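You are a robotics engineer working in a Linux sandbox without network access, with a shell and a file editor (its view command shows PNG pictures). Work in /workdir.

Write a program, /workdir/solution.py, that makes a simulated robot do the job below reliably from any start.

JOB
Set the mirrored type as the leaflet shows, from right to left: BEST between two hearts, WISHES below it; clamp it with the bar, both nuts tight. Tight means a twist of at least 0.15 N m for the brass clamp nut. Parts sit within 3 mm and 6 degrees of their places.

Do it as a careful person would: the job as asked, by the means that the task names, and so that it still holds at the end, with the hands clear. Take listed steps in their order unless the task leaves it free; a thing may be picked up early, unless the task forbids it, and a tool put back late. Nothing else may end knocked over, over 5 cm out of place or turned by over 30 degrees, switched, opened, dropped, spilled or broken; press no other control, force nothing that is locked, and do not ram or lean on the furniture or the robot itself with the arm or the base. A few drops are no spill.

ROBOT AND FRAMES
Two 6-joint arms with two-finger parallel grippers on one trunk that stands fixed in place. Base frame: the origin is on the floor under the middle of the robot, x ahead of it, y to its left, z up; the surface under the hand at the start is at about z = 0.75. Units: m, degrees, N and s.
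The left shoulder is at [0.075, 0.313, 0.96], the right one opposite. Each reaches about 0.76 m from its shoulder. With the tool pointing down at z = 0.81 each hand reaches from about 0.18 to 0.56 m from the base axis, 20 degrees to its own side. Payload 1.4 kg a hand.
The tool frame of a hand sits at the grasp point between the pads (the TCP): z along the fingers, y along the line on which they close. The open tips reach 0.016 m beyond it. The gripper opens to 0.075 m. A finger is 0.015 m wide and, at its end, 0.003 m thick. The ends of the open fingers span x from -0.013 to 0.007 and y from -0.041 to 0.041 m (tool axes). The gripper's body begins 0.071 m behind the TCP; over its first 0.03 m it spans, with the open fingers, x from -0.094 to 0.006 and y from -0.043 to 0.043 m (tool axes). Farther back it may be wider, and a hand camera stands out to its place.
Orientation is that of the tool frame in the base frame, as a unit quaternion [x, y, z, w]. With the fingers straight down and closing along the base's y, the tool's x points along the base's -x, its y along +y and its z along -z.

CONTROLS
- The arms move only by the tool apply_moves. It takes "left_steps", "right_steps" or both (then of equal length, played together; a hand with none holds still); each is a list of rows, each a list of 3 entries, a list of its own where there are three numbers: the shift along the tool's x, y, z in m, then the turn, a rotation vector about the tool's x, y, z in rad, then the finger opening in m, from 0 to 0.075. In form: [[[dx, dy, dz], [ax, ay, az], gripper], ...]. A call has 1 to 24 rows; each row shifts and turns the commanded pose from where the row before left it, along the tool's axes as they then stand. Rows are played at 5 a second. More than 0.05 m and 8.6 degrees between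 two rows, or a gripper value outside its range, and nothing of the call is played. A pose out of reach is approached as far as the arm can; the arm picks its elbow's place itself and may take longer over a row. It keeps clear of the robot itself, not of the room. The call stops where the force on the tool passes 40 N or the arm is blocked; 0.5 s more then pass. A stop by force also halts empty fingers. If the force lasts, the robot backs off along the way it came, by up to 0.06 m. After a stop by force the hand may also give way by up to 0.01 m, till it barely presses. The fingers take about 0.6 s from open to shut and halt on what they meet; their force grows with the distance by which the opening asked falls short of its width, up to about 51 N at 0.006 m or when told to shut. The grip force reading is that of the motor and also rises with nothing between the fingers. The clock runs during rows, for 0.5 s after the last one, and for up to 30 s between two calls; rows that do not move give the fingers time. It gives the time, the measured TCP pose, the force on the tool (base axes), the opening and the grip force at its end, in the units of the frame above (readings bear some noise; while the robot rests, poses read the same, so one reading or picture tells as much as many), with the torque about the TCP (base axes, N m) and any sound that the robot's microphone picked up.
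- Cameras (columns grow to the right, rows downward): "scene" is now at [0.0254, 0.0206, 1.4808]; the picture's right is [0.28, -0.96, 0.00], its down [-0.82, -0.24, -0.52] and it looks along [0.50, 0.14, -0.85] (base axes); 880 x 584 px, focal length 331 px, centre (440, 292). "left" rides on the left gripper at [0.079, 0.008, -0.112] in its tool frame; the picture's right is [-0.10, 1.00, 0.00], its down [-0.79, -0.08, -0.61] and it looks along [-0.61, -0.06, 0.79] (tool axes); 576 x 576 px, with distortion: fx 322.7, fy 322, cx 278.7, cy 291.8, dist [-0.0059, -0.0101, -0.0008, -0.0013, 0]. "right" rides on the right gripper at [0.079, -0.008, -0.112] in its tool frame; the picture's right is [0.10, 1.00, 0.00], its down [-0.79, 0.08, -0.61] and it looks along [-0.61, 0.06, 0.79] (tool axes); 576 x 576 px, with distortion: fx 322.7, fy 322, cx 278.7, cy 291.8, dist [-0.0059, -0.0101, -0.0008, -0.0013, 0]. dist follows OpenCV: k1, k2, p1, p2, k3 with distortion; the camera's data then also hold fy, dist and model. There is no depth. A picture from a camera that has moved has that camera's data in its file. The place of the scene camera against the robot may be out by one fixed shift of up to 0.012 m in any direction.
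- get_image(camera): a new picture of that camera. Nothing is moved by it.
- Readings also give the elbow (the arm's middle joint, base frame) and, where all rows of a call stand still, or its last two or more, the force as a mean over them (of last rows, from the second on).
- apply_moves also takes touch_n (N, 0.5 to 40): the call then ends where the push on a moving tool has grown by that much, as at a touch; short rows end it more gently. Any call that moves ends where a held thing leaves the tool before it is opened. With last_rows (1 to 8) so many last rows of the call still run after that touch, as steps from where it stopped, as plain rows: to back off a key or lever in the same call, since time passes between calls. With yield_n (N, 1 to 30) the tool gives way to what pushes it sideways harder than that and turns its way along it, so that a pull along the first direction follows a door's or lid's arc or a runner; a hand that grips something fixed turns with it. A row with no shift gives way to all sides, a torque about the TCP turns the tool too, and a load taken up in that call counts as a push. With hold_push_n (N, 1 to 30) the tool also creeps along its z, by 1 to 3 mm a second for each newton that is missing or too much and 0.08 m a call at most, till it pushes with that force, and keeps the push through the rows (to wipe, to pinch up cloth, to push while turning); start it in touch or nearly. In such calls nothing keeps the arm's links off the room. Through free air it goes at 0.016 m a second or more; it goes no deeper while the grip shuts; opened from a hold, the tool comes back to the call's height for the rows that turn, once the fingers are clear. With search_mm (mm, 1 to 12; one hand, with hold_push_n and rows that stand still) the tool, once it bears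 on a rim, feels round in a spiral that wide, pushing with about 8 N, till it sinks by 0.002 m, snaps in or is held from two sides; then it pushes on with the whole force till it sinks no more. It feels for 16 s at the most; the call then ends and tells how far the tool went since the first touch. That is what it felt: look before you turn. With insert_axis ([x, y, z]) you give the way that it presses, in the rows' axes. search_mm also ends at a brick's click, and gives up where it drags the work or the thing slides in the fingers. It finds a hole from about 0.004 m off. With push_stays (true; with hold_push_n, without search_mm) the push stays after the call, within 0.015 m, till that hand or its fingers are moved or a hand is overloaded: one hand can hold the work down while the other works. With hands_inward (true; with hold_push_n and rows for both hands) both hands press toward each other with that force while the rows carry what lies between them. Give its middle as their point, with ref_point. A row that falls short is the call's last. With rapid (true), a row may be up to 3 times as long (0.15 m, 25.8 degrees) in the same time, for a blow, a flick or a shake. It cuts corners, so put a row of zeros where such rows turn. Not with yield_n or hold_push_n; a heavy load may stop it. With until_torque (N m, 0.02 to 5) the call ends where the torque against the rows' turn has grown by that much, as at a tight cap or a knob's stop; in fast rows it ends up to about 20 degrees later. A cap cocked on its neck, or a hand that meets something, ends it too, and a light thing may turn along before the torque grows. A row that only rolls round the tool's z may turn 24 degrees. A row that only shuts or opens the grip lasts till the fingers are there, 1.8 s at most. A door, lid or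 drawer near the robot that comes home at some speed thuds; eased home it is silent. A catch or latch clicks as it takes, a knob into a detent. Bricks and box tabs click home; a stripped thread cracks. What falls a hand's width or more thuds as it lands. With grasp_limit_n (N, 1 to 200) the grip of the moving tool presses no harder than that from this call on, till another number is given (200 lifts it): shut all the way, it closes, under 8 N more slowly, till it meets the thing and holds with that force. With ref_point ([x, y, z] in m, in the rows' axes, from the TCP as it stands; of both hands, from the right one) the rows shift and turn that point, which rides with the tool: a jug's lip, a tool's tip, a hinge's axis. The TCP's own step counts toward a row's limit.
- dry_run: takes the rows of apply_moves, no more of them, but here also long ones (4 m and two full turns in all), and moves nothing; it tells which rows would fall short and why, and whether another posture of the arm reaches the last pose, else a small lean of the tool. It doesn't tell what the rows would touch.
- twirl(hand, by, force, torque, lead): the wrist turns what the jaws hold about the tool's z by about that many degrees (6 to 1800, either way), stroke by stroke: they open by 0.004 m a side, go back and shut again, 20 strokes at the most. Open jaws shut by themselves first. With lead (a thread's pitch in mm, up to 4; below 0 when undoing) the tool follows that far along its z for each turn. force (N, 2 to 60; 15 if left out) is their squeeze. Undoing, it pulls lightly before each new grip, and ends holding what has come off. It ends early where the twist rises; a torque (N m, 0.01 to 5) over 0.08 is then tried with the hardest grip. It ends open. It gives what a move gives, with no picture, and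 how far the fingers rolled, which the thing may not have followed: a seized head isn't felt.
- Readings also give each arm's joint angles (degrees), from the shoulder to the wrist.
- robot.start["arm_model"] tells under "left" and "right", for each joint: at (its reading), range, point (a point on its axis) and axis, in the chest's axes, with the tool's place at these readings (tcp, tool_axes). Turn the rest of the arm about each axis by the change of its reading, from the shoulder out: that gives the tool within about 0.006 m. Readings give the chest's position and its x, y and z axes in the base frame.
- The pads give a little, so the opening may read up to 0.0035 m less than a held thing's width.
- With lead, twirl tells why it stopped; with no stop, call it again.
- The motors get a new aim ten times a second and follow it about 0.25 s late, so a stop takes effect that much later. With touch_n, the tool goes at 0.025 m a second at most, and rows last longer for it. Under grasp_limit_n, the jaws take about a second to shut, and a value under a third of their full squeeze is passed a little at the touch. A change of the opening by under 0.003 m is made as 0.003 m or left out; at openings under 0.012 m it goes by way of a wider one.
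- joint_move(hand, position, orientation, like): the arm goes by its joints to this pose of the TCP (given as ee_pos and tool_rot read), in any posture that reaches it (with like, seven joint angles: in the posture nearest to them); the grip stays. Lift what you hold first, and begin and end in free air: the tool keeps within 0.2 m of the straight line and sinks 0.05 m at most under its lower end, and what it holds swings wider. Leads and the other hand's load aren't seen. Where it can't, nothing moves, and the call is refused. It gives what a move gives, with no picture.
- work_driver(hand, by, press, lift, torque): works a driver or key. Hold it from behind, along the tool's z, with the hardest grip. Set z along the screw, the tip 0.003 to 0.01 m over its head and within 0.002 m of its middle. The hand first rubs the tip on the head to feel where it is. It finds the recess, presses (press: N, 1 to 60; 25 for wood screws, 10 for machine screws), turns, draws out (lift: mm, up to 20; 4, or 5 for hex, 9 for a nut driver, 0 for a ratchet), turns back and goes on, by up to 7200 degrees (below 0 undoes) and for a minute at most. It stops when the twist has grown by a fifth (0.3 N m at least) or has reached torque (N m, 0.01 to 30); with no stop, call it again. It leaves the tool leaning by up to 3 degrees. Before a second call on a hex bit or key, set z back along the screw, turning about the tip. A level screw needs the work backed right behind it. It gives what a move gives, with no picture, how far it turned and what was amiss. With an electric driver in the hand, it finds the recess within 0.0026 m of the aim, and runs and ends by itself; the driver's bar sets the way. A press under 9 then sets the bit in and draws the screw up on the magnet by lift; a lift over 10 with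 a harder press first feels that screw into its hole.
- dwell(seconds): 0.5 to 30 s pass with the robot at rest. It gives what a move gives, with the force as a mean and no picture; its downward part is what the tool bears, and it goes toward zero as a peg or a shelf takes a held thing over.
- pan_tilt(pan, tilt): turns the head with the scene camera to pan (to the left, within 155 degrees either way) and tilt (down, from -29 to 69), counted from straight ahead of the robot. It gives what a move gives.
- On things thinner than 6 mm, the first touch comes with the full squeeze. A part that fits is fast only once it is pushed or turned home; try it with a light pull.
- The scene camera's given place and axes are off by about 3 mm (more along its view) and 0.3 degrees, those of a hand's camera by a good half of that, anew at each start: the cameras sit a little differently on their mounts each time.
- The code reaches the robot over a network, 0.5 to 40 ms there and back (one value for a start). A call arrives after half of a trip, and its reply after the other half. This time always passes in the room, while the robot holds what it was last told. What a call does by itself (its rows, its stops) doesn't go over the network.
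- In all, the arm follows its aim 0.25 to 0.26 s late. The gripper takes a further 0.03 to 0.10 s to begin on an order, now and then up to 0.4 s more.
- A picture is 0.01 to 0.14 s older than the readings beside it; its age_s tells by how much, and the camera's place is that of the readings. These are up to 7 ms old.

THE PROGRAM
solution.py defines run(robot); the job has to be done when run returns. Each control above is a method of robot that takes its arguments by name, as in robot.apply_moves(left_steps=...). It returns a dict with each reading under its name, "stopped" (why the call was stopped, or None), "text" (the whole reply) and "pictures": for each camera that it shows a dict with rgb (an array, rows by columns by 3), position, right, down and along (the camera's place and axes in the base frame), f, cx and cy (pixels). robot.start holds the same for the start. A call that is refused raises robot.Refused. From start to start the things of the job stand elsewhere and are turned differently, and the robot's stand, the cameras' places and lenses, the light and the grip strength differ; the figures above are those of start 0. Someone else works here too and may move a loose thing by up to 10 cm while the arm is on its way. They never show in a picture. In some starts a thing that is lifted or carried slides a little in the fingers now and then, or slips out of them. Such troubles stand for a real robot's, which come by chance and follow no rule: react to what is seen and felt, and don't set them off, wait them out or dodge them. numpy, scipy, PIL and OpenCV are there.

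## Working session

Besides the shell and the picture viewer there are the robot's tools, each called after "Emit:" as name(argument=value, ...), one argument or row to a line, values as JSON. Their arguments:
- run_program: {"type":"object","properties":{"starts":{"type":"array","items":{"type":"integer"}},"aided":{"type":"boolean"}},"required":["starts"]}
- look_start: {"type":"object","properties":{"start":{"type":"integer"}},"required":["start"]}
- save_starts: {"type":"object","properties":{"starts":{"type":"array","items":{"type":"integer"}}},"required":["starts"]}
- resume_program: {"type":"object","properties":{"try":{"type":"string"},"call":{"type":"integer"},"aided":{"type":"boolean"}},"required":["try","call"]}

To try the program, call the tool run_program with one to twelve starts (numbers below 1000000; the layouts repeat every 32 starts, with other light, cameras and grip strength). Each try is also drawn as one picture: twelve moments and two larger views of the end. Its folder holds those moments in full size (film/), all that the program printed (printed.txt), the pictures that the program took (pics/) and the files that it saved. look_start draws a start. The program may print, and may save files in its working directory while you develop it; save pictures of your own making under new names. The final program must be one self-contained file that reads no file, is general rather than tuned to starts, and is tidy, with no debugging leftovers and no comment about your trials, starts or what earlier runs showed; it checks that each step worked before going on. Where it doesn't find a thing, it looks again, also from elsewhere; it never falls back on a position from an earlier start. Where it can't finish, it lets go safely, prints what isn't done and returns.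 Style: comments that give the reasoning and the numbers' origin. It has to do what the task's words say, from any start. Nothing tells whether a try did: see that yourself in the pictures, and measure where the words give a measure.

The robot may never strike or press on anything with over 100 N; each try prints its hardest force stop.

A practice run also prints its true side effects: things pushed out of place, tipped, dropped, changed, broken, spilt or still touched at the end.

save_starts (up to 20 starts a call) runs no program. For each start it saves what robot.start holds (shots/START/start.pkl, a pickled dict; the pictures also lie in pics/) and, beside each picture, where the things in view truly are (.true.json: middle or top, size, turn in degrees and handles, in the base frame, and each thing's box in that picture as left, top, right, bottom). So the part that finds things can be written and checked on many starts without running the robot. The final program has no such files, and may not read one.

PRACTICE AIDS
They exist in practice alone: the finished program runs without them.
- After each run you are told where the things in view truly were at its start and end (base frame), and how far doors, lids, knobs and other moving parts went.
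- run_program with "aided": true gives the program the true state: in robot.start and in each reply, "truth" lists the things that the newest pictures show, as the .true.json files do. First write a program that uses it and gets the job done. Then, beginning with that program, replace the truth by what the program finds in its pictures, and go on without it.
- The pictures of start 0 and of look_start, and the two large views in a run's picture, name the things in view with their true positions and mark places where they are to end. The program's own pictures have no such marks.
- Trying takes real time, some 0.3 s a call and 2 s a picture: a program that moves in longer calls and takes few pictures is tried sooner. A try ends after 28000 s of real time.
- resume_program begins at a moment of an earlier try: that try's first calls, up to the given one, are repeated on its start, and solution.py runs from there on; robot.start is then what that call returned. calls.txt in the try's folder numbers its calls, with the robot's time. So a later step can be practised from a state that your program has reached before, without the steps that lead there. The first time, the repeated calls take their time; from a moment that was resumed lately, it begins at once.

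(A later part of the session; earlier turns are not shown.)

```bash
cd /workdir; cat src/j_find.py src/k_plan.py
```

```text
# ---------------------------------------------------------------- finding parts in pictures

REACH_PX = 4.0      # an edge this far from the model's no longer counts
BORDER = 80


def trace(view):
    """Gives the view its sharp edges, and for 8 directions a map of the nearness (0 to 255) of one."""
    if view.nearness is not None:
        return
    weighted = view.channels[..., :2] * np.float32([1.0, 0.85])
    gx, gy = (cv2.Sobel(weighted, cv2.CV_32F, *d, scale=0.125) for d in ((1, 0), (0, 1)))
    size = np.hypot(gx, gy)
    # A shadow's slope stays when it is blurred; a real edge's falls to half.
    sharp = size - np.hypot(cv2.GaussianBlur(gx, (0, 0), 2.0), cv2.GaussianBlur(gy, (0, 0), 2.0))
    warm = sharp[..., 1] > sharp[..., 0]
    gx, gy, sharp = (np.where(warm, a[..., 1], a[..., 0]) for a in (gx, gy, sharp))
    grain = np.median(np.abs(sharp[view.free > 0])) * np.maximum(1.0, 90 / view.smooth[..., 1])
    view.edges = (cv2.Canny((gx * 4000).astype(np.int16), (gy * 4000).astype(np.int16), 60, 120, L2gradient=True) > 0) \
        & (sharp > 0.004 + 2.0 * grain) & (view.free > 0)
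    direction = np.arctan2(gy, gx) / (np.pi / 8)
    maps = []
    for k in range(8):
        far = cv2.distanceTransform((~(view.edges & (np.abs((direction - k + 4) % 8 - 4) < 1.1))).astype(np.uint8), cv2.DIST_L2, 3)
        maps.append(np.where(view.free > 0, 255 * np.maximum(0, 1 - far / REACH_PX), UNKNOWN).astype(np.uint8))
    view.nearness = np.pad(maps, ((0, 0), (BORDER, BORDER), (BORDER, BORDER)), constant_values=UNKNOWN)


UNKNOWN = 100      # what a hidden edge counts: more than bare wood, less than a match


def nearness(view, points, tangents, shifts):
    """The nearness of a like edge for each point and each shift in whole pixels."""
    px = view.project(points)
    along = view.project(points + 0.2 * MM * tangents) - px
    bins = np.rint(np.arctan2(along[:, 1], along[:, 0]) / (np.pi / 8) + 4).astype(int) % 8
    _, h, w = view.nearness.shape
    x, y = np.clip(np.rint(px).astype(int) + BORDER, 0, [w - 1, h - 1]).T
    return view.nearness.take(((bins * h + y) * w + x)[:, None] + (shifts[:, 1] * w + shifts[:, 0]), mode="clip")


def square(reach, step):
    line = np.arange(-int(reach / step + 1e-6), int(reach / step + 1e-6) + 1) * step
    return np.stack(np.meshgrid(line, line), -1).reshape(-1, 2)


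def sweep(views, kind, poses, moves):
    """How well the kind's outline fits in each of the poses, shifted by each of the moves."""
    total, count, middle = np.zeros((len(poses), len(moves))), np.zeros(len(poses)), poses[:, :3, 3].mean(0)
    for view in views:
        eyes = np.einsum("nij,ni->nj", poses[:, :3, :3], view.camera[:3, 3] - poses[:, :3, 3])
        which, edge = np.nonzero(kind.visible(kind.coarse, eyes[:, None]))
        points, tangents = (np.einsum("nij,nj->ni", poses[which, :3, :3], kind.coarse[edge, k:k + 3]) for k in (0, 3))
        shifts = np.rint(view.project(middle + moves) - view.project(middle)).astype(int)
        values = nearness(view, points + poses[which, :3, 3], tangents, shifts)
        total += np.add.reduceat(values, np.searchsorted(which, np.arange(len(poses))), dtype=np.uint16)
        count += np.bincount(which, minlength=len(poses))
    return total / count[:, None] / 255


FACE_STEP = 0.5 * MM
FACE_LINE = (np.arange(52) - 25.5) * FACE_STEP
FACE = np.stack(np.broadcast_arrays(FACE_LINE[:, None], FACE_LINE[None, :], 14.6 * MM), -1)


def letter_template(outlines):
    sheet = np.full((42 * 8, 38 * 8), 255, np.uint8)      # 21 by 19 mm of the face, drawn 8 times as fine
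    cv2.fillPoly(sheet, [np.rint(o[:, 1::-1] / FACE_STEP * 8 + [151.5, 167.5]).astype(np.int32) for o in outlines], 0)
    return cv2.GaussianBlur(cv2.resize(sheet, (38, 42), interpolation=cv2.INTER_AREA).astype(np.float32), (0, 0), 1.1)


TEMPLATES = {name: letter_template(outlines) for name, outlines in OUTLINES.items()}


def read_letter(T, views):
    """The glyph, its match (1 is perfect), the pose with the glyph the right way up, and the weight of
    the evidence; the weight is 0 where no view shows the face."""
    names, matches, weight = list(TEMPLATES), np.zeros((2, len(TEMPLATES))), 0.0
    for view in views:
        sight = apply(inv(T), view.camera[:3, 3]) - EZ * LETTER_TOP * MM
        px = view.project(apply(T, FACE))
        if unit(sight)[2] > 0.3 and view.sees(px[8:-8, 8:-8], 1).mean() > 0.95:
            face = view.sample(view.smooth[..., 1], px)
            trust = (unit(sight)[2] * 0.2 / np.linalg.norm(sight)) ** 2
            matches += trust * np.array([[cv2.matchTemplate(image, TEMPLATES[name], cv2.TM_CCOEFF_NORMED).max() for name in names]
                                         for image in (face, face[::-1, ::-1].copy())])
            weight += trust
    turned, best = np.unravel_index(matches.argmax(), matches.shape)
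    return names[best], matches.max() / max(weight, 1e-6), T @ HALF_TURN if turned else T, weight


def support(part, views):
    """How well the views bear the part out, from 0 to 1: the share of its edges that show, less the
    edges within its outline that it doesn't explain. Each view may be off by 2 pixels."""
    total, count, shifts = 0.0, 0.0, square(2, 1)
    for view in views:
        edges = part.edges(apply(inv(part.pose), view.camera[:3, 3]))
        edges = edges[view.sees(view.project(apply(part.pose, edges[:, :3])))]
        if len(edges) < 25:
            continue
        values = nearness(view, apply(part.pose, edges[:, :3]), edges[:, 3:6] @ part.pose[:3, :3].T, shifts) / 255
        shares = np.clip(2.2 * values - 0.9, 0, 1).mean(0)
        total, count = total + shares.max() * len(edges), count + len(edges)
    return total / (count + 8)


def refine(part, views, sigma=loose(3, 8), radii=(4, 3, 2)):
    """Fits the part's pose, reads a block's letter, and returns the support."""
    prior = part.pose
    part.pose = fit_pose(views, part.edges, part.pose, sigma, radii)[0]
    if isinstance(part, Block):
        glyph, match, T, weight = read_letter(part.pose, views)
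        if weight > max(0.1, 1.2 * part.evidence) and match > 0.7:
            part.glyph, part.evidence = glyph, weight
            part.pose = fit_pose(views, part.edges, T, sigma, (3, 2), prior=prior @ inv(part.pose) @ T)[0]
        elif weight > 0.5 and match < 0.7:
            return support(part, views) - 0.15
    return support(part, views)


def settled(part):
    """The part's pose, made to lie exactly in a stance if it is within 6 degrees of it."""
    T = part.pose.copy()
    for (stance, _), mirror in itertools.product(part.stances, SIGNS):
        level = stance[2] * (mirror if isinstance(part, Nut) else [*mirror[:2], 1])
        if T[2, :3] @ level > np.cos(np.radians(6)):
            T[:3, :3] = T[:3, :3] @ rotation(np.cross(level, T[2, :3]))
    if isinstance(part, Nut):      # it looks the same in any turn about its axis, so x is made level
        x = unit(np.cross(EZ, T[:3, 2]) + 1e-3 * T[:3, 0] * [1, 1, 0])
        T[:3, :3] = np.stack([x, np.cross(T[:3, 2], x), T[:3, 2]], 1)
    return T


def resting(kind, R, spot, floor):
    return pose(R, [spot[0], spot[1], floor - (kind.hull @ R[2]).min()])


def resting_poses(kind, world, spot, reach, step=10):
    """How a part of this kind can lie near the spot: flat, or leaning on the board's edge."""
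    x, y, _ = apply(inv(world.chase), spot)
    beyond = {(-1, 0): -0.065 - x, (1, 0): x - 0.125, (0, 1): y - 0.33, (0, -1): -0.33 - y}
    floors = [(z, np.eye(3)) for z in {world.floor(spot + [dx, dy, 0]) for dx, dy in square(0.7 * reach, 0.7 * reach)}]
    for out, gap in beyond.items():
        if gap == max(beyond.values()) and abs(gap - 0.012) < reach:
            axis = world.chase[:3, :3] @ np.cross(EZ, [*out, 0])
            floors += [(DESK_Z, about(axis, tilt)) for tilt in ((23,) if kind is Block else (25, 47))]
    poses = []
    for (z, lean), (stance, period) in itertools.product(floors, kind.stances):
        for yaw in range(0, max(period, 1), step):
            R = lean @ about(EZ, yaw) @ stance
            poses.append(resting(kind, R, spot, z))
    return np.array(poses)


def showing(views, spot, most=4):
    """The views that show the spot's surroundings, the most complete and nearest first."""
    around = spot + np.column_stack([square(0.02, 0.01), np.zeros(25)])
    seen = [(view.sees(view.project(around)).mean(), np.linalg.norm(view.camera[:3, 3] - spot), view) for view in views]
    return [view for share, away, view in sorted(seen, key=lambda s: s[1] / (s[0] + 0.01) ** 2) if share > 0.6 and away < 0.42][:most]


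def identify(views, world, spot, kinds=(Block, Nut), reach=0.018):
    """The part that fits best near the spot, and its support."""
    views, best = showing(views, spot), (0.0, None)
    moves = np.column_stack([square(reach, 2 * MM), np.zeros(len(square(reach, 2 * MM)))])
    for kind in kinds if views else ():
        poses = resting_poses(kind, world, spot, reach)
        scores = sweep(views, kind, poses, moves)
        tried = []
        for k in np.argsort(-scores.max(1)):
            T = shifted(poses[k], moves[scores[k].argmax()])
            if scores[k].max() < max(0.42, scores.max() - 0.1) or len(tried) == (6 if kind is Block else 2):
                break
            if all(min(angle(T, other), angle(T @ HALF_TURN, other)) > 13 or distance(T, other) > 6 * MM for other in tried):
                tried.append(T)
                part = kind(T)
                merit = refine(part, views)
                part.coarse_score = scores[k].max()
                best = max(best, (merit, part), key=lambda b: b[0])
    return best


def clutter(view, world, parts):
    """The length of unexplained edge per area round each pixel, in 1/pixel."""
    trace(view)
    clean = view.without(world.scenery)
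    for part in parts:
        clean.hide(apply(part.pose, part.hull), 5)
    for line in world.lines:
        local = apply(inv(view.camera), line)
        cv2.polylines(clean.free, [np.rint(view.pixels(local[local[:, 2] > 0.03])).astype(np.int32)], False, 0, 9)
    return cv2.GaussianBlur((view.edges * clean.free).astype(np.float32), (0, 0), 11)


def discover(views, world, spots, log=None):
    """Adds to the world the parts that the views show near these spots."""
    cells = np.unique(np.rint((spots[:, None, :2] + square(0.02, 0.004)).reshape(-1, 2) / 0.004), axis=0) * 0.004
    cells = np.column_stack([cells, np.full(len(cells), DESK_Z + 0.018)])
    pixels = [view.project(cells) for view in views]
    ranges = np.array([np.linalg.norm(cells - view.camera[:3, 3], axis=1) for view in views])
    seen = np.array([view.sees(px, 10) for view, px in zip(views, pixels)]) & (ranges < 0.42)
    untried, found, busy = np.ones(len(cells), bool), [], None
    for _ in range(40):
        if busy is None:
            busy = np.array([view.sample(clutter(view, world, world.parts), px) * view.focal[0] for view, px in zip(views, pixels)])
            busy = (np.sqrt(busy / ranges * MM) * seen).sum(0) ** 2 / (seen.sum(0) + 0.2) ** 2
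        best = np.argmax(busy * untried)
        if busy[best] * untried[best] < 0.03:
            break
        merit, part = identify(views, world, cells[best])
        apart = part is not None and all(distance(part.pose, other.pose) > 0.016 for other in world.parts)
        if log is not None: log.append((busy[best], cells[best], merit, part, apart))
        if merit > 0.55 and apart:
            part.pose, part.merit = settled(part), merit
            world.parts.append(part)
            found.append(part)
            busy = None
        untried &= np.linalg.norm(cells - cells[best], axis=1) > 0.014
    return found
# ---------------------------------------------------------------- choosing grips and stopovers
# A part that lies on its side, points the wrong way or is on the wrong arm's side can't go home in
# one grip. It is then put down on the free desk in front of the board and taken anew.

HOVER = 0.045          # from here a grip is looked at; it clears a block of 30 mm
GRIP_STEP = 10         # degrees between the grips round one closing line
TIP = 17 * MM          # from the TCP to the fingertips
SLACK = 12 * MM        # how much wider than a part the fingers come down


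def upward(tools):
    """The steepest way up that keeps a part between the open fingers."""
    closing = tools[..., :3, 1]
    return unit(EZ - closing * closing[..., 2:])


def lifted(tools, by):
    tools = tools.copy()
    tools[..., :3, 3] += by * upward(tools)
    return tools


class Grips:
    """All grips on one kind of part: tool poses in its frame by jaw, turn and variant."""

    def __init__(self, kind):
        jaws = [(sign * axis, middle * MM, width * MM, lean) for axis, middle, width, lean in kind.jaws for sign in (1, -1)]
        variants = list(itertools.product(enumerate(kind.depths), (0, 3, -3)))
        self.tools = np.zeros((len(jaws), 360 // GRIP_STEP, len(variants), 4, 4))
        self.costs = np.zeros(self.tools.shape[:3])
        self.widths, self.leans = (np.array([jaw[k] for jaw in jaws]) for k in (2, 3))
        for j, (closing, middle, width, _) in enumerate(jaws):
            for k in range(self.tools.shape[1]):
                approach = about(closing, k * GRIP_STEP) @ (-EZ if closing[2] == 0 else EX)
                T = pose(np.stack([np.cross(closing, approach), closing, approach], 1), middle)
                self.tools[j, k] = [T @ pose(pos=[aside * MM, 0, depth * MM - TIP]) for (_, depth), aside in variants]
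            # The fingers must not meet the part anywhere but on those faces, as on a block's foot.
            fingers = np.concatenate([finger_points(width + 4 * MM, side, (17, 14, 11, 7, 4, 0, -4)) for side in (-1, 1)])
            spread = fingers @ np.swapaxes(self.tools[j, ..., :3, :3], -1, -2) + self.tools[j, ..., None, :3, 3]
            self.costs[j] = np.where(gaps(spread, kind.shape).min(-1) > 1.8 * MM, 0.5 * (closing[2] != 0), np.inf)
        self.costs += [0.12 * rank ** 1.5 + 0.02 * abs(aside) for (rank, _), aside in variants]


GRIPS = {kind: Grips(kind) for kind in (Block, Nut)}


def strain(hand, tools):
    """The cost of reaching these tool poses from above; one more grip would cost 1."""
    cost = np.full(tools.shape[:-2], np.inf)
    steep = tools[..., 2, 2] < -np.cos(np.radians(52))
    room = np.minimum(hand.room(tools[steep]), hand.room(lifted(tools[steep], HOVER)))
    cost[steep] = np.where(room > 6, 0.8 * np.clip((22 - room) / 16, 0, 1) ** 2 + 0.4 * (1 + tools[steep][:, 2, 2]), np.inf)
    return cost


def crowding(world, tools, gap, part):
    """The cost of what stands near these tool poses and the way down to them."""
    spare = np.min([world.clearance(lifted(tools, by), gap, [part], limit=0.012) for by in (0, 0.012, 0.026, HOVER)], 0)
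    return np.where(spare > 0, 0.6 * np.clip(1 - spare / (4 * MM), 0, 1) ** 2, np.inf)


def grip_costs(hands, world, part, T, slack=SLACK):
    """For the part at pose T, by hand, jaw, turn and variant."""
    grips = GRIPS[type(part)]
    tools = T @ grips.tools
    costs = np.array([strain(hand, tools) for hand in hands]) + grips.costs
    for j, width in enumerate(grips.widths):
        open_to = np.isfinite(costs[:, j]).any(0)
        if open_to.any():
            costs[:, j, open_to] += crowding(world, tools[j, open_to], width + slack, part)
    return costs


def stopovers(world, part, count=10):
    """Poses in which the part could be put down, at the freest spots, and what each costs."""
    spots = desk_grid(world.chase, (-0.18, -0.12), (-0.27, 0.27))
    others = np.array([other.pose[:2, 3] for other in world.parts if other is not part] + [[0, 0]])
    near = np.linalg.norm(spots[:, None, :2] - others, axis=2).min(1)
    crowd = np.where(near > 0.045, np.clip((0.11 - near) / 0.06, 0, 1) ** 2, np.inf)
    order = crowd + np.abs(spots[:, 1] - world.chase[1, 3])
    poses, costs = [], []
    for _ in range(count):
        best = order.argmin()
        order = order + 0.3 * np.exp(-(np.linalg.norm(spots - spots[best], axis=1) / 0.04) ** 2)
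        if isinstance(part, Nut):
            turns = [(about(EX, flip), 0.0) for flip in (0, 180)]
        else:
            stances = [(np.eye(3), 0.0)] + [(about(axis, sign * tilt), 0.3) for axis, tilt in ((EX, 90), (EY, 100.4)) for sign in (1, -1)]
            turns = [(about(EZ, yaw) @ stance, cost) for stance, cost in stances for yaw in range(0, 360, 30)]
        poses += [resting(part, R, spots[best], DESK_Z) for R, _ in turns]
        costs += [crowd[best] + cost for _, cost in turns]
    return np.array(poses), np.array(costs)


class Move:
    """One grip. The part goes home if stopover is None, else it is let go at release to lie there."""

    def __init__(self, cost, hand=None, grip=None, width=0.0, stopover=None, release=None):
        self.cost, self.hand, self.grip, self.width, self.stopover, self.release = cost, hand, grip, width, stopover, release


def plan(hands, world, part, homing):
    """The first move of the cheapest sequence; homing gives the cost of going home with each grip.
    A block whose letter isn't known yet has to stand upright on the desk first."""
    grips = GRIPS[type(part)]
    unread = isinstance(part, Block) and part.glyph is None
    places, place_costs = stopovers(world, part)
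    upright = np.abs(places[:, 2, 2]) > 0.99
    # At a stopover only the reach and the desk are weighed at first, for one variant of each grip.
    tools = places[:, None, None] @ grips.tools[:, :, 3]
    points, keep = gripper_points(0.035)
    above = (tools[..., 2, :3] @ points[::3].T - keep[::3]).min(-1) + tools[..., 2, 3] > DESK_Z - 2 * MM
    there = np.array([np.where(above, strain(hand, tools), np.inf) for hand in hands], np.float32)
    # Letting go with a lean is like holding the part by a neighbouring turn of the same jaw.
    steps = np.arange(-4, 5)
    limits = np.where(upright[:, None], grips.leans, np.minimum(grips.leans, GRIP_STEP))[..., None]
    leaning = np.array([np.roll(there, -step, -1) + place_costs[:, None, None]
                        + np.where(abs(step) * GRIP_STEP <= limits, 0.5 * (step * GRIP_STEP / (limits + 1)) ** 2, np.inf)
                        for step in steps], np.float32)
    putting, there = leaning.min(0), there + grips.costs.min(-1) + 1
    remaining = np.where(upright | (not unread), (there + homing.min(-1)[:, None]).min((0, 2, 3)), np.inf)
    for _ in range(3):
        onward = (putting + remaining[:, None, None]).min(1)
        remaining = np.minimum(remaining, (there + onward[:, None]).min((0, 2, 3)))

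    taking = grip_costs(hands, world, part, part.pose) + 1
    direct = taking + homing + (np.inf if unread else 0)
    h, j, k, v = np.unravel_index(direct.argmin(), direct.shape)
    best = Move(direct.min(), hands[h], grips.tools[j, k, v], grips.widths[j])
    bounds = taking + onward[..., None]
    for h, j, k, v in zip(*np.unravel_index(np.argsort(bounds, None)[:80], bounds.shape)):
        if bounds[h, j, k, v] >= best.cost - 0.05:
            break
        ahead, grip = leaning[:, h, :, j, k] + remaining, grips.tools[j, k, v]
        s, p = np.unravel_index(np.argsort(ahead, None)[:16], ahead.shape)
        turns = tools[p, j, (k + steps[s]) % tools.shape[2], :3, :3] @ grip[:3, :3].T
        releases = np.array([resting(part, R, spot, DESK_Z) for R, spot in zip(turns, places[p, :3, 3])])
        costs = taking[h, j, k, v] + ahead[s, p] + crowding(world, releases @ grip, grips.widths[j] + SLACK, part)
        if costs.min() < best.cost:
            best = Move(costs.min(), hands[h], grip, grips.widths[j], places[p[costs.argmin()]], releases[costs.argmin()])
    return best
```

```bash
cd /workdir; cat src/l_handle.py src/m_type.py src/y_job.py dev/x_main.py dev/devlog.py
```

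```text
# ---------------------------------------------------------------- taking and putting down

class Changed(Failure):
    """A part isn't where or what it was thought to be, so the plan is made anew."""


def check_place(view, part, reach=0.014):
    """Finds the part anew in a close view. Returns the support."""
    trace(view)
    moves = np.column_stack([square(reach, 1 * MM), np.zeros(len(square(reach, 1 * MM)))])
    poses = np.array([pose(about(EZ, turn) @ part.pose[:3, :3], part.pose[:3, 3]) for turn in range(-15, 16, 5)])
    scores = sweep([view], type(part), poses, moves) - 0.04 * np.linalg.norm(moves, axis=1) / reach
    starts = [part.pose] + [shifted(poses[k], moves[scores[k].argmax()]) for k in np.argsort(-scores.max(1))[:3]]
    trials = []
    for start in starts:
        trial = copy.copy(part)
        trial.pose = start
        # One view tells little about the range; the height is known better from what the part lies on.
        trials.append((refine(trial, [view], loose(3 - 2.2 * np.abs(start[2, :3]), 2 + 4 * np.abs(start[2, :3]))), trial))
    merit, trial = max(trials, key=lambda t: t[0])
    if merit > 0.5:
        part.pose, part.glyph, part.evidence, part.merit = settled(trial), trial.glyph, trial.evidence, merit
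    return merit


def descend(hand, T, gap=None, heights=(0.025, 0.012, 0.0)):
    for height in heights:
        hand.steer(lifted(T, height), gap)


def take(move, world, part):
    hand, before, glyph = move.hand, part.pose, part.glyph
    hand.travel(lifted(before @ move.grip, HOVER), world, min(OPEN, move.width + 0.035))
    merit = check_place(hand.look(), part)
    if merit < 0.5:
        raise Lost(part)
    T = part.pose @ move.grip
    if isinstance(part, Nut):      # keep the grip's heading, whatever the turn of the fitted frame
        spins = np.array([part.pose @ pose(about(EZ, turn)) for turn in range(0, 360, 3)])
        part.pose = spins[np.argmin([angle(spin, before) for spin in spins])]
        T = part.pose @ move.grip
    spare = world.clearance(np.array([T, lifted(T, 0.015)]), move.width + SLACK, [part]).min()
    if part.glyph != glyph or angle(before, part.pose) > 12 or hand.room(T) < 4 or spare < -1.5 * MM:
        raise Changed(f"the {part.name} lies otherwise than it seemed")
    descend(hand, T, move.width + SLACK)
    reached = inv(part.pose) @ hand.pose
    hand.play([], 0.0)
    hand.play([], 0.0)
    if not -4 * MM < hand.opening - move.width < 1.5 * MM:
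        let_go(hand, move.width)
        raise Changed(f"the fingers didn't close on the {part.name}")
    # The fingers centre the part and turn it square to them; the rest stays as it was reached.
    off = inv(move.grip) @ reached
    hand.grip = move.grip @ pose(rotation(rotvec(off[:3, :3]) * EY), off[:3, 3] * [1, 0, 1])
    hand.part, hand.width = part, move.width
    world.parts.remove(part)
    hand.go(lifted(hand.aim, HOVER), shift=0.02)
    check_held(hand, hand.look(), part.pose[2, :3])


class Lost(Failure):
    def __init__(self, part):
        super().__init__(f"the {part.name} is no longer where it was")
        self.part = part


def check_held(hand, view, known=np.zeros(3)):
    """Fits the grip to the view. known is a direction in the part's frame along which the grip is
    well known already, such as that of its height as it was taken."""
    part, grip = hand.part, hand.grip
    if not hand.holding:
        raise Failure(f"the {part.name} has slipped out of the {hand.name} hand")
    view = copy.copy(view)
    view.free, view.nearness = np.ones_like(view.free), None
    view.free[385:] = 0
    trace(view)
    half = hand.width / MM / 2
    fingers = placed(grip, [box((-60, side * (half + 0.3), -60), (6.5, side * (half + 9), 16)) for side in (-1, 1)])
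    shown = copy.copy(part)
    shown.edges = lambda eye: (lambda edges: edges[in_sight(edges[:, :3], eye, fingers)])(part.edges(eye))
    closing = np.abs(grip[:3, 1])
    expected = view.tool @ inv(grip)

    def fitted(start, mm, degrees):
        sigma = loose(np.minimum(mm - (mm - 0.7) * closing, mm - (mm - 0.5) * np.abs(known)), 0.5 + degrees * closing)
        shown.pose = fit_pose([view], shown.edges, start, sigma, (4, 3, 2, 2), prior=start)[0]
        return support(shown, [view]), shown.pose

    merit, T = fitted(expected, 1.0 + 1.5 * np.linalg.norm(known), 2)
    if merit < 0.6:      # it has slid or turned between the fingers
        moves = square(0.010, 1 * MM) @ view.tool[:3, [0, 2]].T
        poses = np.array([expected @ pose(about(grip[:3, 1], turn)) for turn in range(-24, 25, 4)])
        scores = sweep([view], type(part), poses, moves) - 0.05 * np.linalg.norm(moves, axis=1) / 0.010
        for k in np.argsort(-scores.max(1))[:4]:
            other = fitted(shifted(poses[k], moves[scores[k].argmax()]), 2.5, 3)
            if other[0] > merit + 0.1:
                merit, T = other
    hand.grip = inv(T) @ view.tool
    return merit


def let_go(hand, width, slack=SLACK):
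    """Takes the load off the arm, opens and rises."""
    hand.go(hand.biased(hand.pose))
    hand.play([], width + slack)
    hand.part = None
    hand.go(lifted(hand.aim, HOVER), shift=0.015)


def set_aside(hand, world):
    """A move that puts what the hand holds down on the desk in any stance."""
    places, costs = stopovers(world, hand.part)
    tools = places @ hand.grip
    costs = costs + strain(hand, tools)
    near = np.isfinite(costs)
    if near.any():
        costs[near] += crowding(world, lifted(tools[near], 3 * MM), hand.width + SLACK, hand.part)
    if not np.isfinite(costs.min()):
        raise Failure(f"there is no place to put the {hand.part.name} down")
    return Move(costs.min(), hand, hand.grip, hand.width, places[costs.argmin()], places[costs.argmin()])


def put_down(move, world):
    hand, part = move.hand, move.hand.part
    hand.travel(lifted(move.release @ hand.grip, HOVER), world)
    check_held(hand, hand.look())
    # The tool keeps its planned lean, as a part that has turned in the fingers lies no worse for it.
    T = pose((move.release @ move.grip)[:3, :3] @ hand.grip[:3, :3].T)
    T = resting(part, T[:3, :3], move.release[:3, 3], world.floor(move.release[:3, 3])) @ hand.grip
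    descend(hand, T, heights=(0.025, 0.012, 0.003))
    hand.play([hand.bearing(T, T[:3, 3], -push * EZ) for push in (0, 1.5, 2.5)])
    part.pose = move.stopover
    world.parts.append(part)
    let_go(hand, move.width)
    hand.play([], min(OPEN, move.width + 0.035))
    if check_place(hand.look(), part) < 0.5:
        raise Lost(part)
# ---------------------------------------------------------------- setting the type
# A pocket is only 0.35 mm a side larger than a block's foot, less than the arm can be steered to. So
# the block comes down tilted, with one corner first and some millimetres inside the pocket. It is
# pushed into the pocket's corner, set upright and pressed home. That corner is the near left one:
# the block then leans away from those already set.

SEAT = 9.5 * MM                                        # a set block's middle over the chase's top
CORNER = np.array([-FOOT_HALF, WIDTH_HALF, -15]) * MM


def seat(k):
    return pose(pos=POCKETS[k] + SEAT * EZ)


def cornered(k, inside, height, tilt, twist=0.0):
    """A block's pose in the chase's frame: its leading corner so many mm inside of its place and over
    the chase's top, with this share of the full tilt."""
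    R = about(EZ, twist) @ about(EX, -9 * tilt) @ about(EY, -6 * tilt)
    corner = POCKETS[k] + CORNER * [1, 1, 0] + np.array([inside[0], -inside[1], height]) * MM
    return pose(R, corner - R @ CORNER)


def setting_costs(hands, world, part, k):
    """Of each grip for setting the block in pocket k; an I may go in either way round."""
    grips, options = GRIPS[Block], []
    for turn in (np.eye(4), HALF_TURN)[:1 + (part.glyph in ("I", None))]:
        costs = grip_costs(hands, world, part, world.chase @ seat(k) @ turn, slack=6 * MM)
        tilted = world.chase @ cornered(k, (3, 3), 0, 1) @ turn @ grips.tools
        # The steeper the camera looks, the better it tells where the block is along the row.
        flatness = (1 - np.abs(tilted[..., 2, :3] @ unit(hands[0].mount[:3, 3]))) ** 2
        options.append(costs + 0.5 * np.array([strain(hand, tilted) for hand in hands]) + flatness)
    costs = np.min(options, 0)
    costs[:, 2:] = np.inf      # only across the body is there room for the fingers
    return costs


def see_chase(view, world, hand):
    """The chase's pose as this view shows it, with the blocks that are set."""
    filled = [part.pocket for part in world.parts if isinstance(part, Block) and part.home]
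    bodies = [one for k in filled for one in placed(seat(k), Block.shape)]
    bare = chase_edges(2.5 * MM, filled)

    def edges(eye):
        found = [bare(eye)]
        for k in filled:
            block = Block(None)
            block.glyph = TEXT[k]
            own = block.edges(eye - seat(k)[:3, 3])
            found.append(own[own[:, 2] > 0] + np.append(seat(k)[:3, 3], np.zeros(4)))
        found = np.concatenate(found)
        return found[in_sight(found[:, :3], eye, bodies)] if bodies else found

    hidden = world.studs + [one for part in world.parts if not part.home for one in part.boxes]
    if hand.part is not None:
        hidden += placed(view.tool @ inv(hand.grip), hand.part.shape)
    T, share, count = fit_pose([view.without(hidden)], edges, world.seen, loose((2.5, 2.5, 1.5), 0.4), (6, 4, 3, 2, 2))
    if share > 0.5 and count > 40:
        world.seen = T
    dbg('   chase', (T - world.chase)[:3, 3] * 1000, '%.2f' % share, count)
    return world.seen


def set_block(hand, world, k):
    part = hand.part
    if part.glyph == "I":
        costs = [strain(hand, (world.chase @ cornered(k, (3, 3), 0, 1) @ turn @ hand.grip)[None])[0] for turn in (np.eye(4), HALF_TURN)]
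        hand.grip = HALF_TURN @ hand.grip if costs[1] < costs[0] else hand.grip
    chase = world.seen

    def tool(*where):
        return chase @ cornered(k, *where) @ hand.grip

    def pressing(force, *where):
        block = chase @ cornered(k, *where)
        point = apply(block, CORNER * ([1, 1, 1] if where[2] else [0, 0, 1]))
        return hand.bearing(block @ hand.grip, point, chase[:3, :3] @ force)

    hand.travel(tool((2, 0), 32, 1), world)
    for aside in ((0, 0), (0, 0), (0, -2), (0, 2), (2, 0), (-1.5, 0)):
        view = hand.look()
        merit = check_held(hand, view)
        chase = see_chase(view, world, hand)
        inside = np.add((3, 3), aside)
        # It passes the top of its neighbour, 24 mm high, without coming closer to it.
        for where in (((3, 0), 24, 1), ((3, 1), 13, 1), (inside, 4, 1)):
            hand.steer(tool(*where))
        dbg('   hover', '%.2f' % merit, (inv(tool(inside, 4, 1)) @ hand.pose)[:3, 3] * 1000)
        hand.play([pressing((0, 0, -push), inside, height, 1) for height, push in ((1, 0), (-2, 0.5), (-3, 1.5), (-3, 2))])
        note(hand, 'land', chase, k)
        hand.play([pressing(force, where, -3, 1) for force, where in (
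            ((0, 3, -1.5), (2, 2)), ((-1, 6, -1.5), (2, 0)), ((-4, 5, -1.5), (1, 0)), ((-6, 2, -1.5), (0, 0)), ((-5, 4, -2), (0, 0)), ((-4, 4, -2), (0, 0)))])
        note(hand, 'corner', chase, k)
        hand.play([pressing(force, (0, 0), height, tilt, twist) for force, height, tilt, twist in (
            ((-3, 3, -3), -4, 0.7, 0), ((-3, 3, -3), -4, 0.4, 0), ((-2, 2, -4), -5, 0.15, 0), ((-1, 1, -6), -6, 0, 0),
            ((0, 0, -8), -6, 0, 2), ((0, 0, -8), -6, 0, -2), ((0, 0, -10), -6, 0, 0), ((0, 0, -10), -6, 0, 0), ((0, 0, -3), -6, 0, 0), ((0, 0, -3), -6, 0, 0), ((0, 0, -3), -6, 0, 0))])
        note(hand, 'press', chase, k)
        view = hand.look()
        check_held(hand, view)
        chase = see_chase(view, world, hand)
        off = (inv(chase @ seat(k)) @ view.tool @ inv(hand.grip))[:3, 3] / MM
        sight = unit(apply(inv(chase @ seat(k)), view.camera[:3, 3]))
        across = np.linalg.norm(off - (off @ sight) * sight)
        dbg('   verdict', off, '%.1f' % across)
        if off[2] < 3.5 and across < 2.0:
            break
        hand.go(hand.biased(tool((2, 0), 20, 0.5)), shift=0.01)
    else:
        raise Failure(f"the {part.name} didn't go into its pocket")
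    part.pose, part.pocket, part.home = world.chase @ seat(k), k, True
    world.parts.append(part)
    let_go(hand, hand.width, 6 * MM)
# ---------------------------------------------------------------- the job

class Job:
    def __init__(self, robot):
        self.robot, self.world = robot, None
        self.hands = [Hand(robot, name) for name in HANDS]
        self.busy = None

    def use(self, hand):
        """Only one arm is over the desk's middle at a time."""
        for other in self.hands:
            if other is not hand:
                other.park(self.world)
        self.busy = hand

    def prepare(self):
        for hand in self.hands:
            hand.play(hand.swing(hand.q, hand.joints(hand.parking)[0]))
            hand.parked = True
        self.world = World(find_chase(self.robot))
        for hand in self.hands:
            self.use(hand)
            calibrate(hand, self.world)

    def search(self, spots, most=12):
        """Looks over these spots, each with the arm on its side, and adds what it finds to the world."""
        views, middle = [], self.world.chase[1, 3] / 2
        self.world.unseen = placed(self.world.chase, [box((-250, -420, -50), (190, 420, 22))])
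        try:
            for hand in sorted(self.hands, key=lambda h: h.parked):
                own = spots[(spots[:, 1] - middle) * hand.side >= 0]
                if len(own) > 0.2 * len(spots):
                    self.use(hand)
                    hand.tag = 'survey'
                    views += look_over(hand, self.world, own, most=most)
        finally:
            self.world.unseen = []
        found = discover(views, self.world, spots)
        dbg('   found', [(p.name, '%.2f' % p.merit) for p in found])
        return found

    def search_desk(self):
        spots = desk_grid(self.world.chase, (-0.23, 0.16), (-0.39, 0.39))
        x, y, _ = apply(inv(self.world.chase), spots).T
        return self.search(spots[((x < 0.11) | (y < 0.17)) & ((np.abs(x) > 0.06) | (np.abs(y) > 0.13))])

    def search_near(self, point):
        """Someone may have moved a thing by 10 cm, and a dropped one rolls about as far."""
        x, y, _ = apply(inv(self.world.chase), point)
        return self.search(desk_grid(self.world.chase, (max(x - 0.12, -0.24), min(x + 0.12, 0.17)), (y - 0.12, y + 0.12)), most=5)

    def recover(self, failure):
        """Frees the busy hand and finds out where the part in question is now."""
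        hand, where = self.busy, None
        if isinstance(failure, Lost):
            self.world.parts.remove(failure.part)
            where = failure.part.pose[:3, 3]
        elif hand.part is not None and not hand.holding:
            hand.part, where = None, hand.pose[:3, 3]
        if hand.pose[2, 3] < CHASE_Z + 0.06:
            hand.go(lifted(hand.aim, 0.03), shift=0.015)
        if hand.part is not None:
            put_down(set_aside(hand, self.world), self.world)
        if where is not None:
            hand.play([], 0.04)
            self.search_near(where)

    def attempt(self, step, tries):
        """Repeats a step till it reports that it is done."""
        failure = Failure("it took too many moves")
        for _ in range(tries):
            try:
                if step():
                    return
            except Changed as changed:
                dbg('   changed:', changed)
                failure = changed
            except Failure as error:
                failure = error
                for _ in range(3):
                    dbg('   FAIL:', error)
                    try:
                        self.recover(error)
                        break
                    except Failure as again:
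                        error = again
        raise failure

    def bring(self, parts, homing):
        """Makes the best next move with one of these parts. Returns the hand if it now holds the part
        ready to go home, or None after a stopover."""
        moves = [(plan(self.hands, self.world, part, homing(part)), part) for part in parts]
        move, part = min(moves, key=lambda m: m[0].cost + 10 * max(0.0, 0.65 - m[1].merit))
        if not np.isfinite(move.cost):
            raise Failure(f"there is no way to take the {part.name} home")
        C = self.world.chase
        dbg('##', part.name, move.hand.name, 'cost %.2f' % move.cost, 'at', ((inv(C) @ part.pose)[:3, 3] * 1000).round(), 'up', part.pose[2, :3], 'z', (part.pose @ move.grip)[2, :3], 'home' if move.stopover is None else ('stop', ((inv(C) @ move.stopover)[:2, 3] * 1000).round(), move.release[2, :3]), 't=%d' % max(h.reply['clock'] for h in self.hands))
        self.use(move.hand)
        move.hand.tag = 'take'
        take(move, self.world, part)
        dbg('   took %.2f' % part.merit, (inv(move.hand.grip) @ move.grip)[:3, 3] * 1000, '%.1f' % angle(move.hand.grip, move.grip), move.hand.opening)
        if move.stopover is None:
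            return move.hand
        move.hand.tag = 'put'
        put_down(move, self.world)
        dbg('   put', part.name, '%.2f' % part.merit, (part.pose - move.stopover)[:3, 3] * 1000, '%.1f' % angle(part.pose, move.stopover))
        return None

    def fill(self, k):
        """One move toward having pocket k filled. Unread blocks are stood up till the wanted one shows."""
        blocks = [part for part in self.world.parts if isinstance(part, Block) and not part.home]
        parts = [part for part in blocks if part.glyph == TEXT[k]] or [part for part in blocks if part.glyph is None]
        if not parts:
            if not self.search_desk():
                raise Failure(f"no {TEXT[k]} block was found")
            return False
        hand = self.bring(parts, lambda part: setting_costs(self.hands, self.world, part, k))
        if hand is not None:
            hand.tag = 'set%d' % k
            set_block(hand, self.world, k)
            dbg('   SET', k, truth_of(hand, self.world.chase, k))
        return hand is not None
def run(robot):
    job=dev_job(robot);W=job.world
    W.behind+=placed(W.chase,[box((84,-122,-20),(108,122,8))])
    try:
        job.search_desk()
        for k in range(12): job.attempt(lambda: job.fill(k),14)
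        for h in job.hands: h.park(W)
        dbg('DONE')
    except Failure as e: dbg('GAVE UP',e)
import pickle, builtins
_LOG=[];_JOB=[]
_TXT=open('dev.txt','w',buffering=1)
def dbg(*a):
    with np.printoptions(precision=2,suppress=True,linewidth=200): print(*a,file=_TXT)
_look=Hand.look
def _logged_look(self,*a,**k):
    v=_look(self,*a,**k)
    v.index=len(_LOG)
    rec=dict(hand=self.name,camera=v.camera.copy(),tool=v.tool.copy(),given=v.given,q=v.q,gap=self.opening,errors=self.errors.copy(),mount=self.mount,focal=v.focal,centre=v.centre,dist=v.dist,tag=getattr(self,'tag',''),clock=self.reply['clock'],truth=self.reply.get('truth'))
    if _JOB: rec['parts']=[(type(p).__name__,p.pose.copy(),p.glyph) for p in _JOB[0].world.parts]+([(type(self.part).__name__,v.tool@inv(self.grip),self.part.glyph)] if self.part is not None else [])
    if _JOB: rec['seen']=_JOB[0].world.seen
    rec['grip']=self.grip if self.part is not None else None;rec['width']=self.width
    _LOG.append(rec)
    rec['png']=cv2.imencode('.png',v.rgb[...,::-1],[cv2.IMWRITE_PNG_COMPRESSION,1])[1]
    with open('views.pkl','ab') as f: pickle.dump(rec,f)
    rec.pop('png')
    return v
Hand.look=_logged_look
import os
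def dev_job(robot):
    job=Job(robot);H,C=dev_setup(robot,{h.name:h for h in job.hands});job.world=World(C);_JOB.append(job)
    return job
def dev_setup(robot,H=None):
    """calibration cached per start"""
    key='/workdir/dev/cache/%s.pkl'%'_'.join('%.4f'%x for x in list(robot.start['pictures']['left']['position'])+list(robot.start['pictures']['scene']['position']))
    H=H or {n:Hand(robot,n) for n in HANDS}
    for h in H.values(): h.play(h.swing(h.q,h.joints(h.parking)[0]));h.parked=True
    if os.path.exists(key):
        C,st=pickle.load(open(key,'rb'))
        for n in HANDS: H[n].errors,H[n].samples=st[n];H[n].margin=TRAVEL_MARGIN
    else:
        C=find_chase(robot)
        for h in H.values(): h.tag='calib'; calibrate(h,World(C)); h.park(World(C)); h.tag=''; dbg(h.name,len(h.samples),np.degrees(h.errors[:6]),h.errors[6:9]*1000,np.degrees(h.errors[9:12]),h.errors[12:15]*1000)
        pickle.dump((C,{n:(H[n].errors,H[n].samples) for n in HANDS}),open('cache_'+os.path.basename(key),'wb'))
    pickle.dump(dict(C=C),open('C.pkl','wb'))
    return H,C
_play=Hand.play
def _logged_play(self,*a,**k):
    r=_play(self,*a,**k)
    with open('moves.pkl','ab') as f: pickle.dump(dict(hand=self.name,q=self.q,cmd=inverse(self.name,self.command)[0],F=self.reply[self.name+'_ft_force'],M=self.reply[self.name+'_ft_torque'],stopped=r,tag=getattr(self,'tag',''),clock=self.reply['clock'],gap=self.opening),f)
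    return r
Hand.play=_logged_play

def truth_of(hand,C,k):
    CH=np.array([(.455,.04),(.505,.04),(.505,-.01),(.505,-.11),(.505,.09),(.455,.09),(.555,-.06)])
    c=CH[np.argmin(np.linalg.norm(CH-C[:2,3],axis=1))]
    P=np.append(c,.780)+POCKETS[k]
    tr=hand.robot.get_image(camera=hand.name).get('truth') or []
    tr=[t for t in tr if 'block' in t['name'] and 'centre' in t and np.linalg.norm(np.array(t['centre'])-P)<.015]
    return [(t['name'].split()[-3],((np.array(t['centre'])-P)*1000).round().astype(int).tolist(),t['tilt'],t['yaw']) for t in tr]
def note(hand,tag,chase,k):
    rel=inv(chase)@hand.pose@inv(hand.grip)
    dbg('   '+tag.ljust(6),((apply(rel,CORNER)-POCKETS[k]-CORNER*[1,1,0])*1000).round(1),'rot',np.degrees(rotvec(rel[:3,:3])).round(1))
```

View /workdir/start0/pics/000_scene.png

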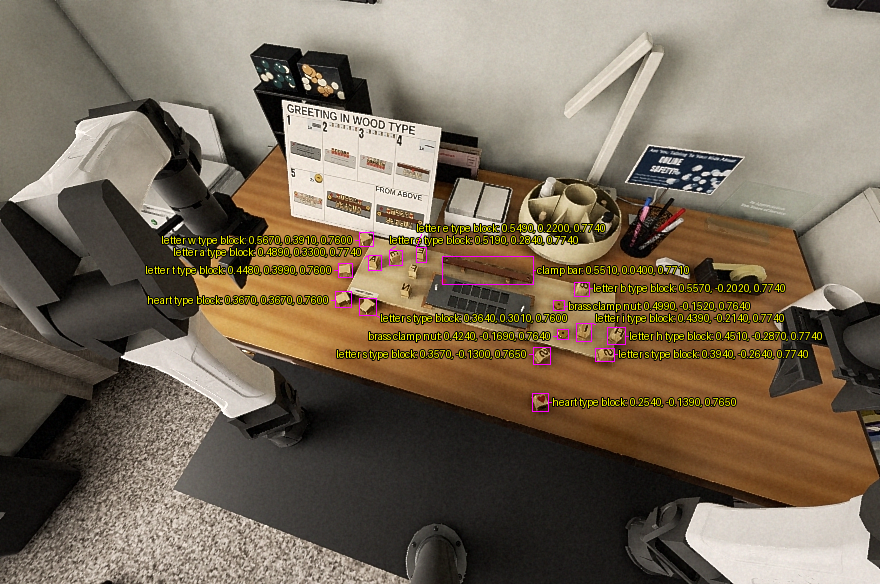

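```bash
cd /workdir; ls runs | tail; ls runs/017_start0 runs/017_start0/film; tail -5 runs/017_start0/calls.txt; cat runs/017_start0/printed.txt | tail -20; python3 -c "
import json
for s in (0,):
    import glob
    for f in glob.glob('shots/%d/pics/*.true.json'%s):
        d=json.load(open(f))
        for t in (d if isinstance(d,list) else d.get('things',d)):
            if 'block' not in t['name']: print(f[-20:],t)
"
```

```text
014_start7
014_start8
015_start0
015_start14
015_start7
016_start7
017_start0
017_start14
017_start2
017_start7
runs/017_start0:
C.pkl
calls.txt
dev.txt
film
film.png
moves.pkl
pics
printed.txt
solution.py
views.pkl

runs/017_start0/film:
00_0s.png
01_25s.png
02_70s.png
03_95s.png
04_138s.png
05_175s.png
06_249s.png
07_316s.png
08_438s.png
09_541s.png
10_704s.png
11_762s.png
672 757.1 s apply_moves
673 758.3 s apply_moves
674 759.4 s apply_moves
675 759.5 s get_image
676 762.2 s apply_moves
/000_scene.true.json {'name': 'clamp bar', 'centre': [0.551, 0.04, 0.771], 'size': [0.24, 0.02, 0.008], 'yaw': -90.0, 'tilt': 0, 'foot_top_z': [0.767, 0.775], 'box': [442, 256, 533, 284]}
/000_scene.true.json {'name': 'brass clamp nut', 'centre': [0.499, -0.152, 0.764], 'size': [0.024, 0.024, 0.01], 'yaw': 17.0, 'tilt': 0, 'foot_top_z': [0.759, 0.769], 'box': [553, 300, 564, 310]}
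/000_scene.true.json {'name': 'brass clamp nut', 'centre': [0.424, -0.169, 0.764], 'size': [0.024, 0.024, 0.01], 'yaw': -164.0, 'tilt': 0, 'foot_top_z': [0.759, 0.769], 'box': [557, 329, 568, 339]}
/000_right.true.json {'name': 'clamp bar', 'centre': [0.551, 0.04, 0.771], 'size': [0.24, 0.02, 0.008], 'yaw': -90.0, 'tilt': 0, 'foot_top_z': [0.767, 0.775], 'box': [476, 330, 588, 353]}
/000_right.true.json {'name': 'brass clamp nut', 'centre': [0.499, -0.152, 0.764], 'size': [0.024, 0.024, 0.01], 'yaw': 17.0, 'tilt': 0, 'foot_top_z': [0.759, 0.769], 'box': [442, 299, 460, 314]}
/000_right.true.json {'name': 'brass clamp nut', 'centre': [0.424, -0.169, 0.764], 'size': [0.024, 0.024, 0.01], 'yaw': -164.0, 'tilt': 0, 'foot_top_z': [0.759, 0.769], 'box': [454, 256, 475, 273]}
s/000_left.true.json {'name': 'clamp bar', 'centre': [0.551, 0.04, 0.771], 'size': [0.24, 0.02, 0.008], 'yaw': -90.0, 'tilt': 0, 'foot_top_z': [0.767, 0.775], 'box': [-9, 376, 66, 393]}
s/000_left.true.json {'name': 'brass clamp nut', 'centre': [0.499, -0.152, 0.764], 'size': [0.024, 0.024, 0.01], 'yaw': 17.0, 'tilt': 0, 'foot_top_z': [0.759, 0.769]}
s/000_left.true.json {'name': 'brass clamp nut', 'centre': [0.424, -0.169, 0.764], 'size': [0.024, 0.024, 0.01], 'yaw': -164.0, 'tilt': 0, 'foot_top_z': [0.759, 0.769]}
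```

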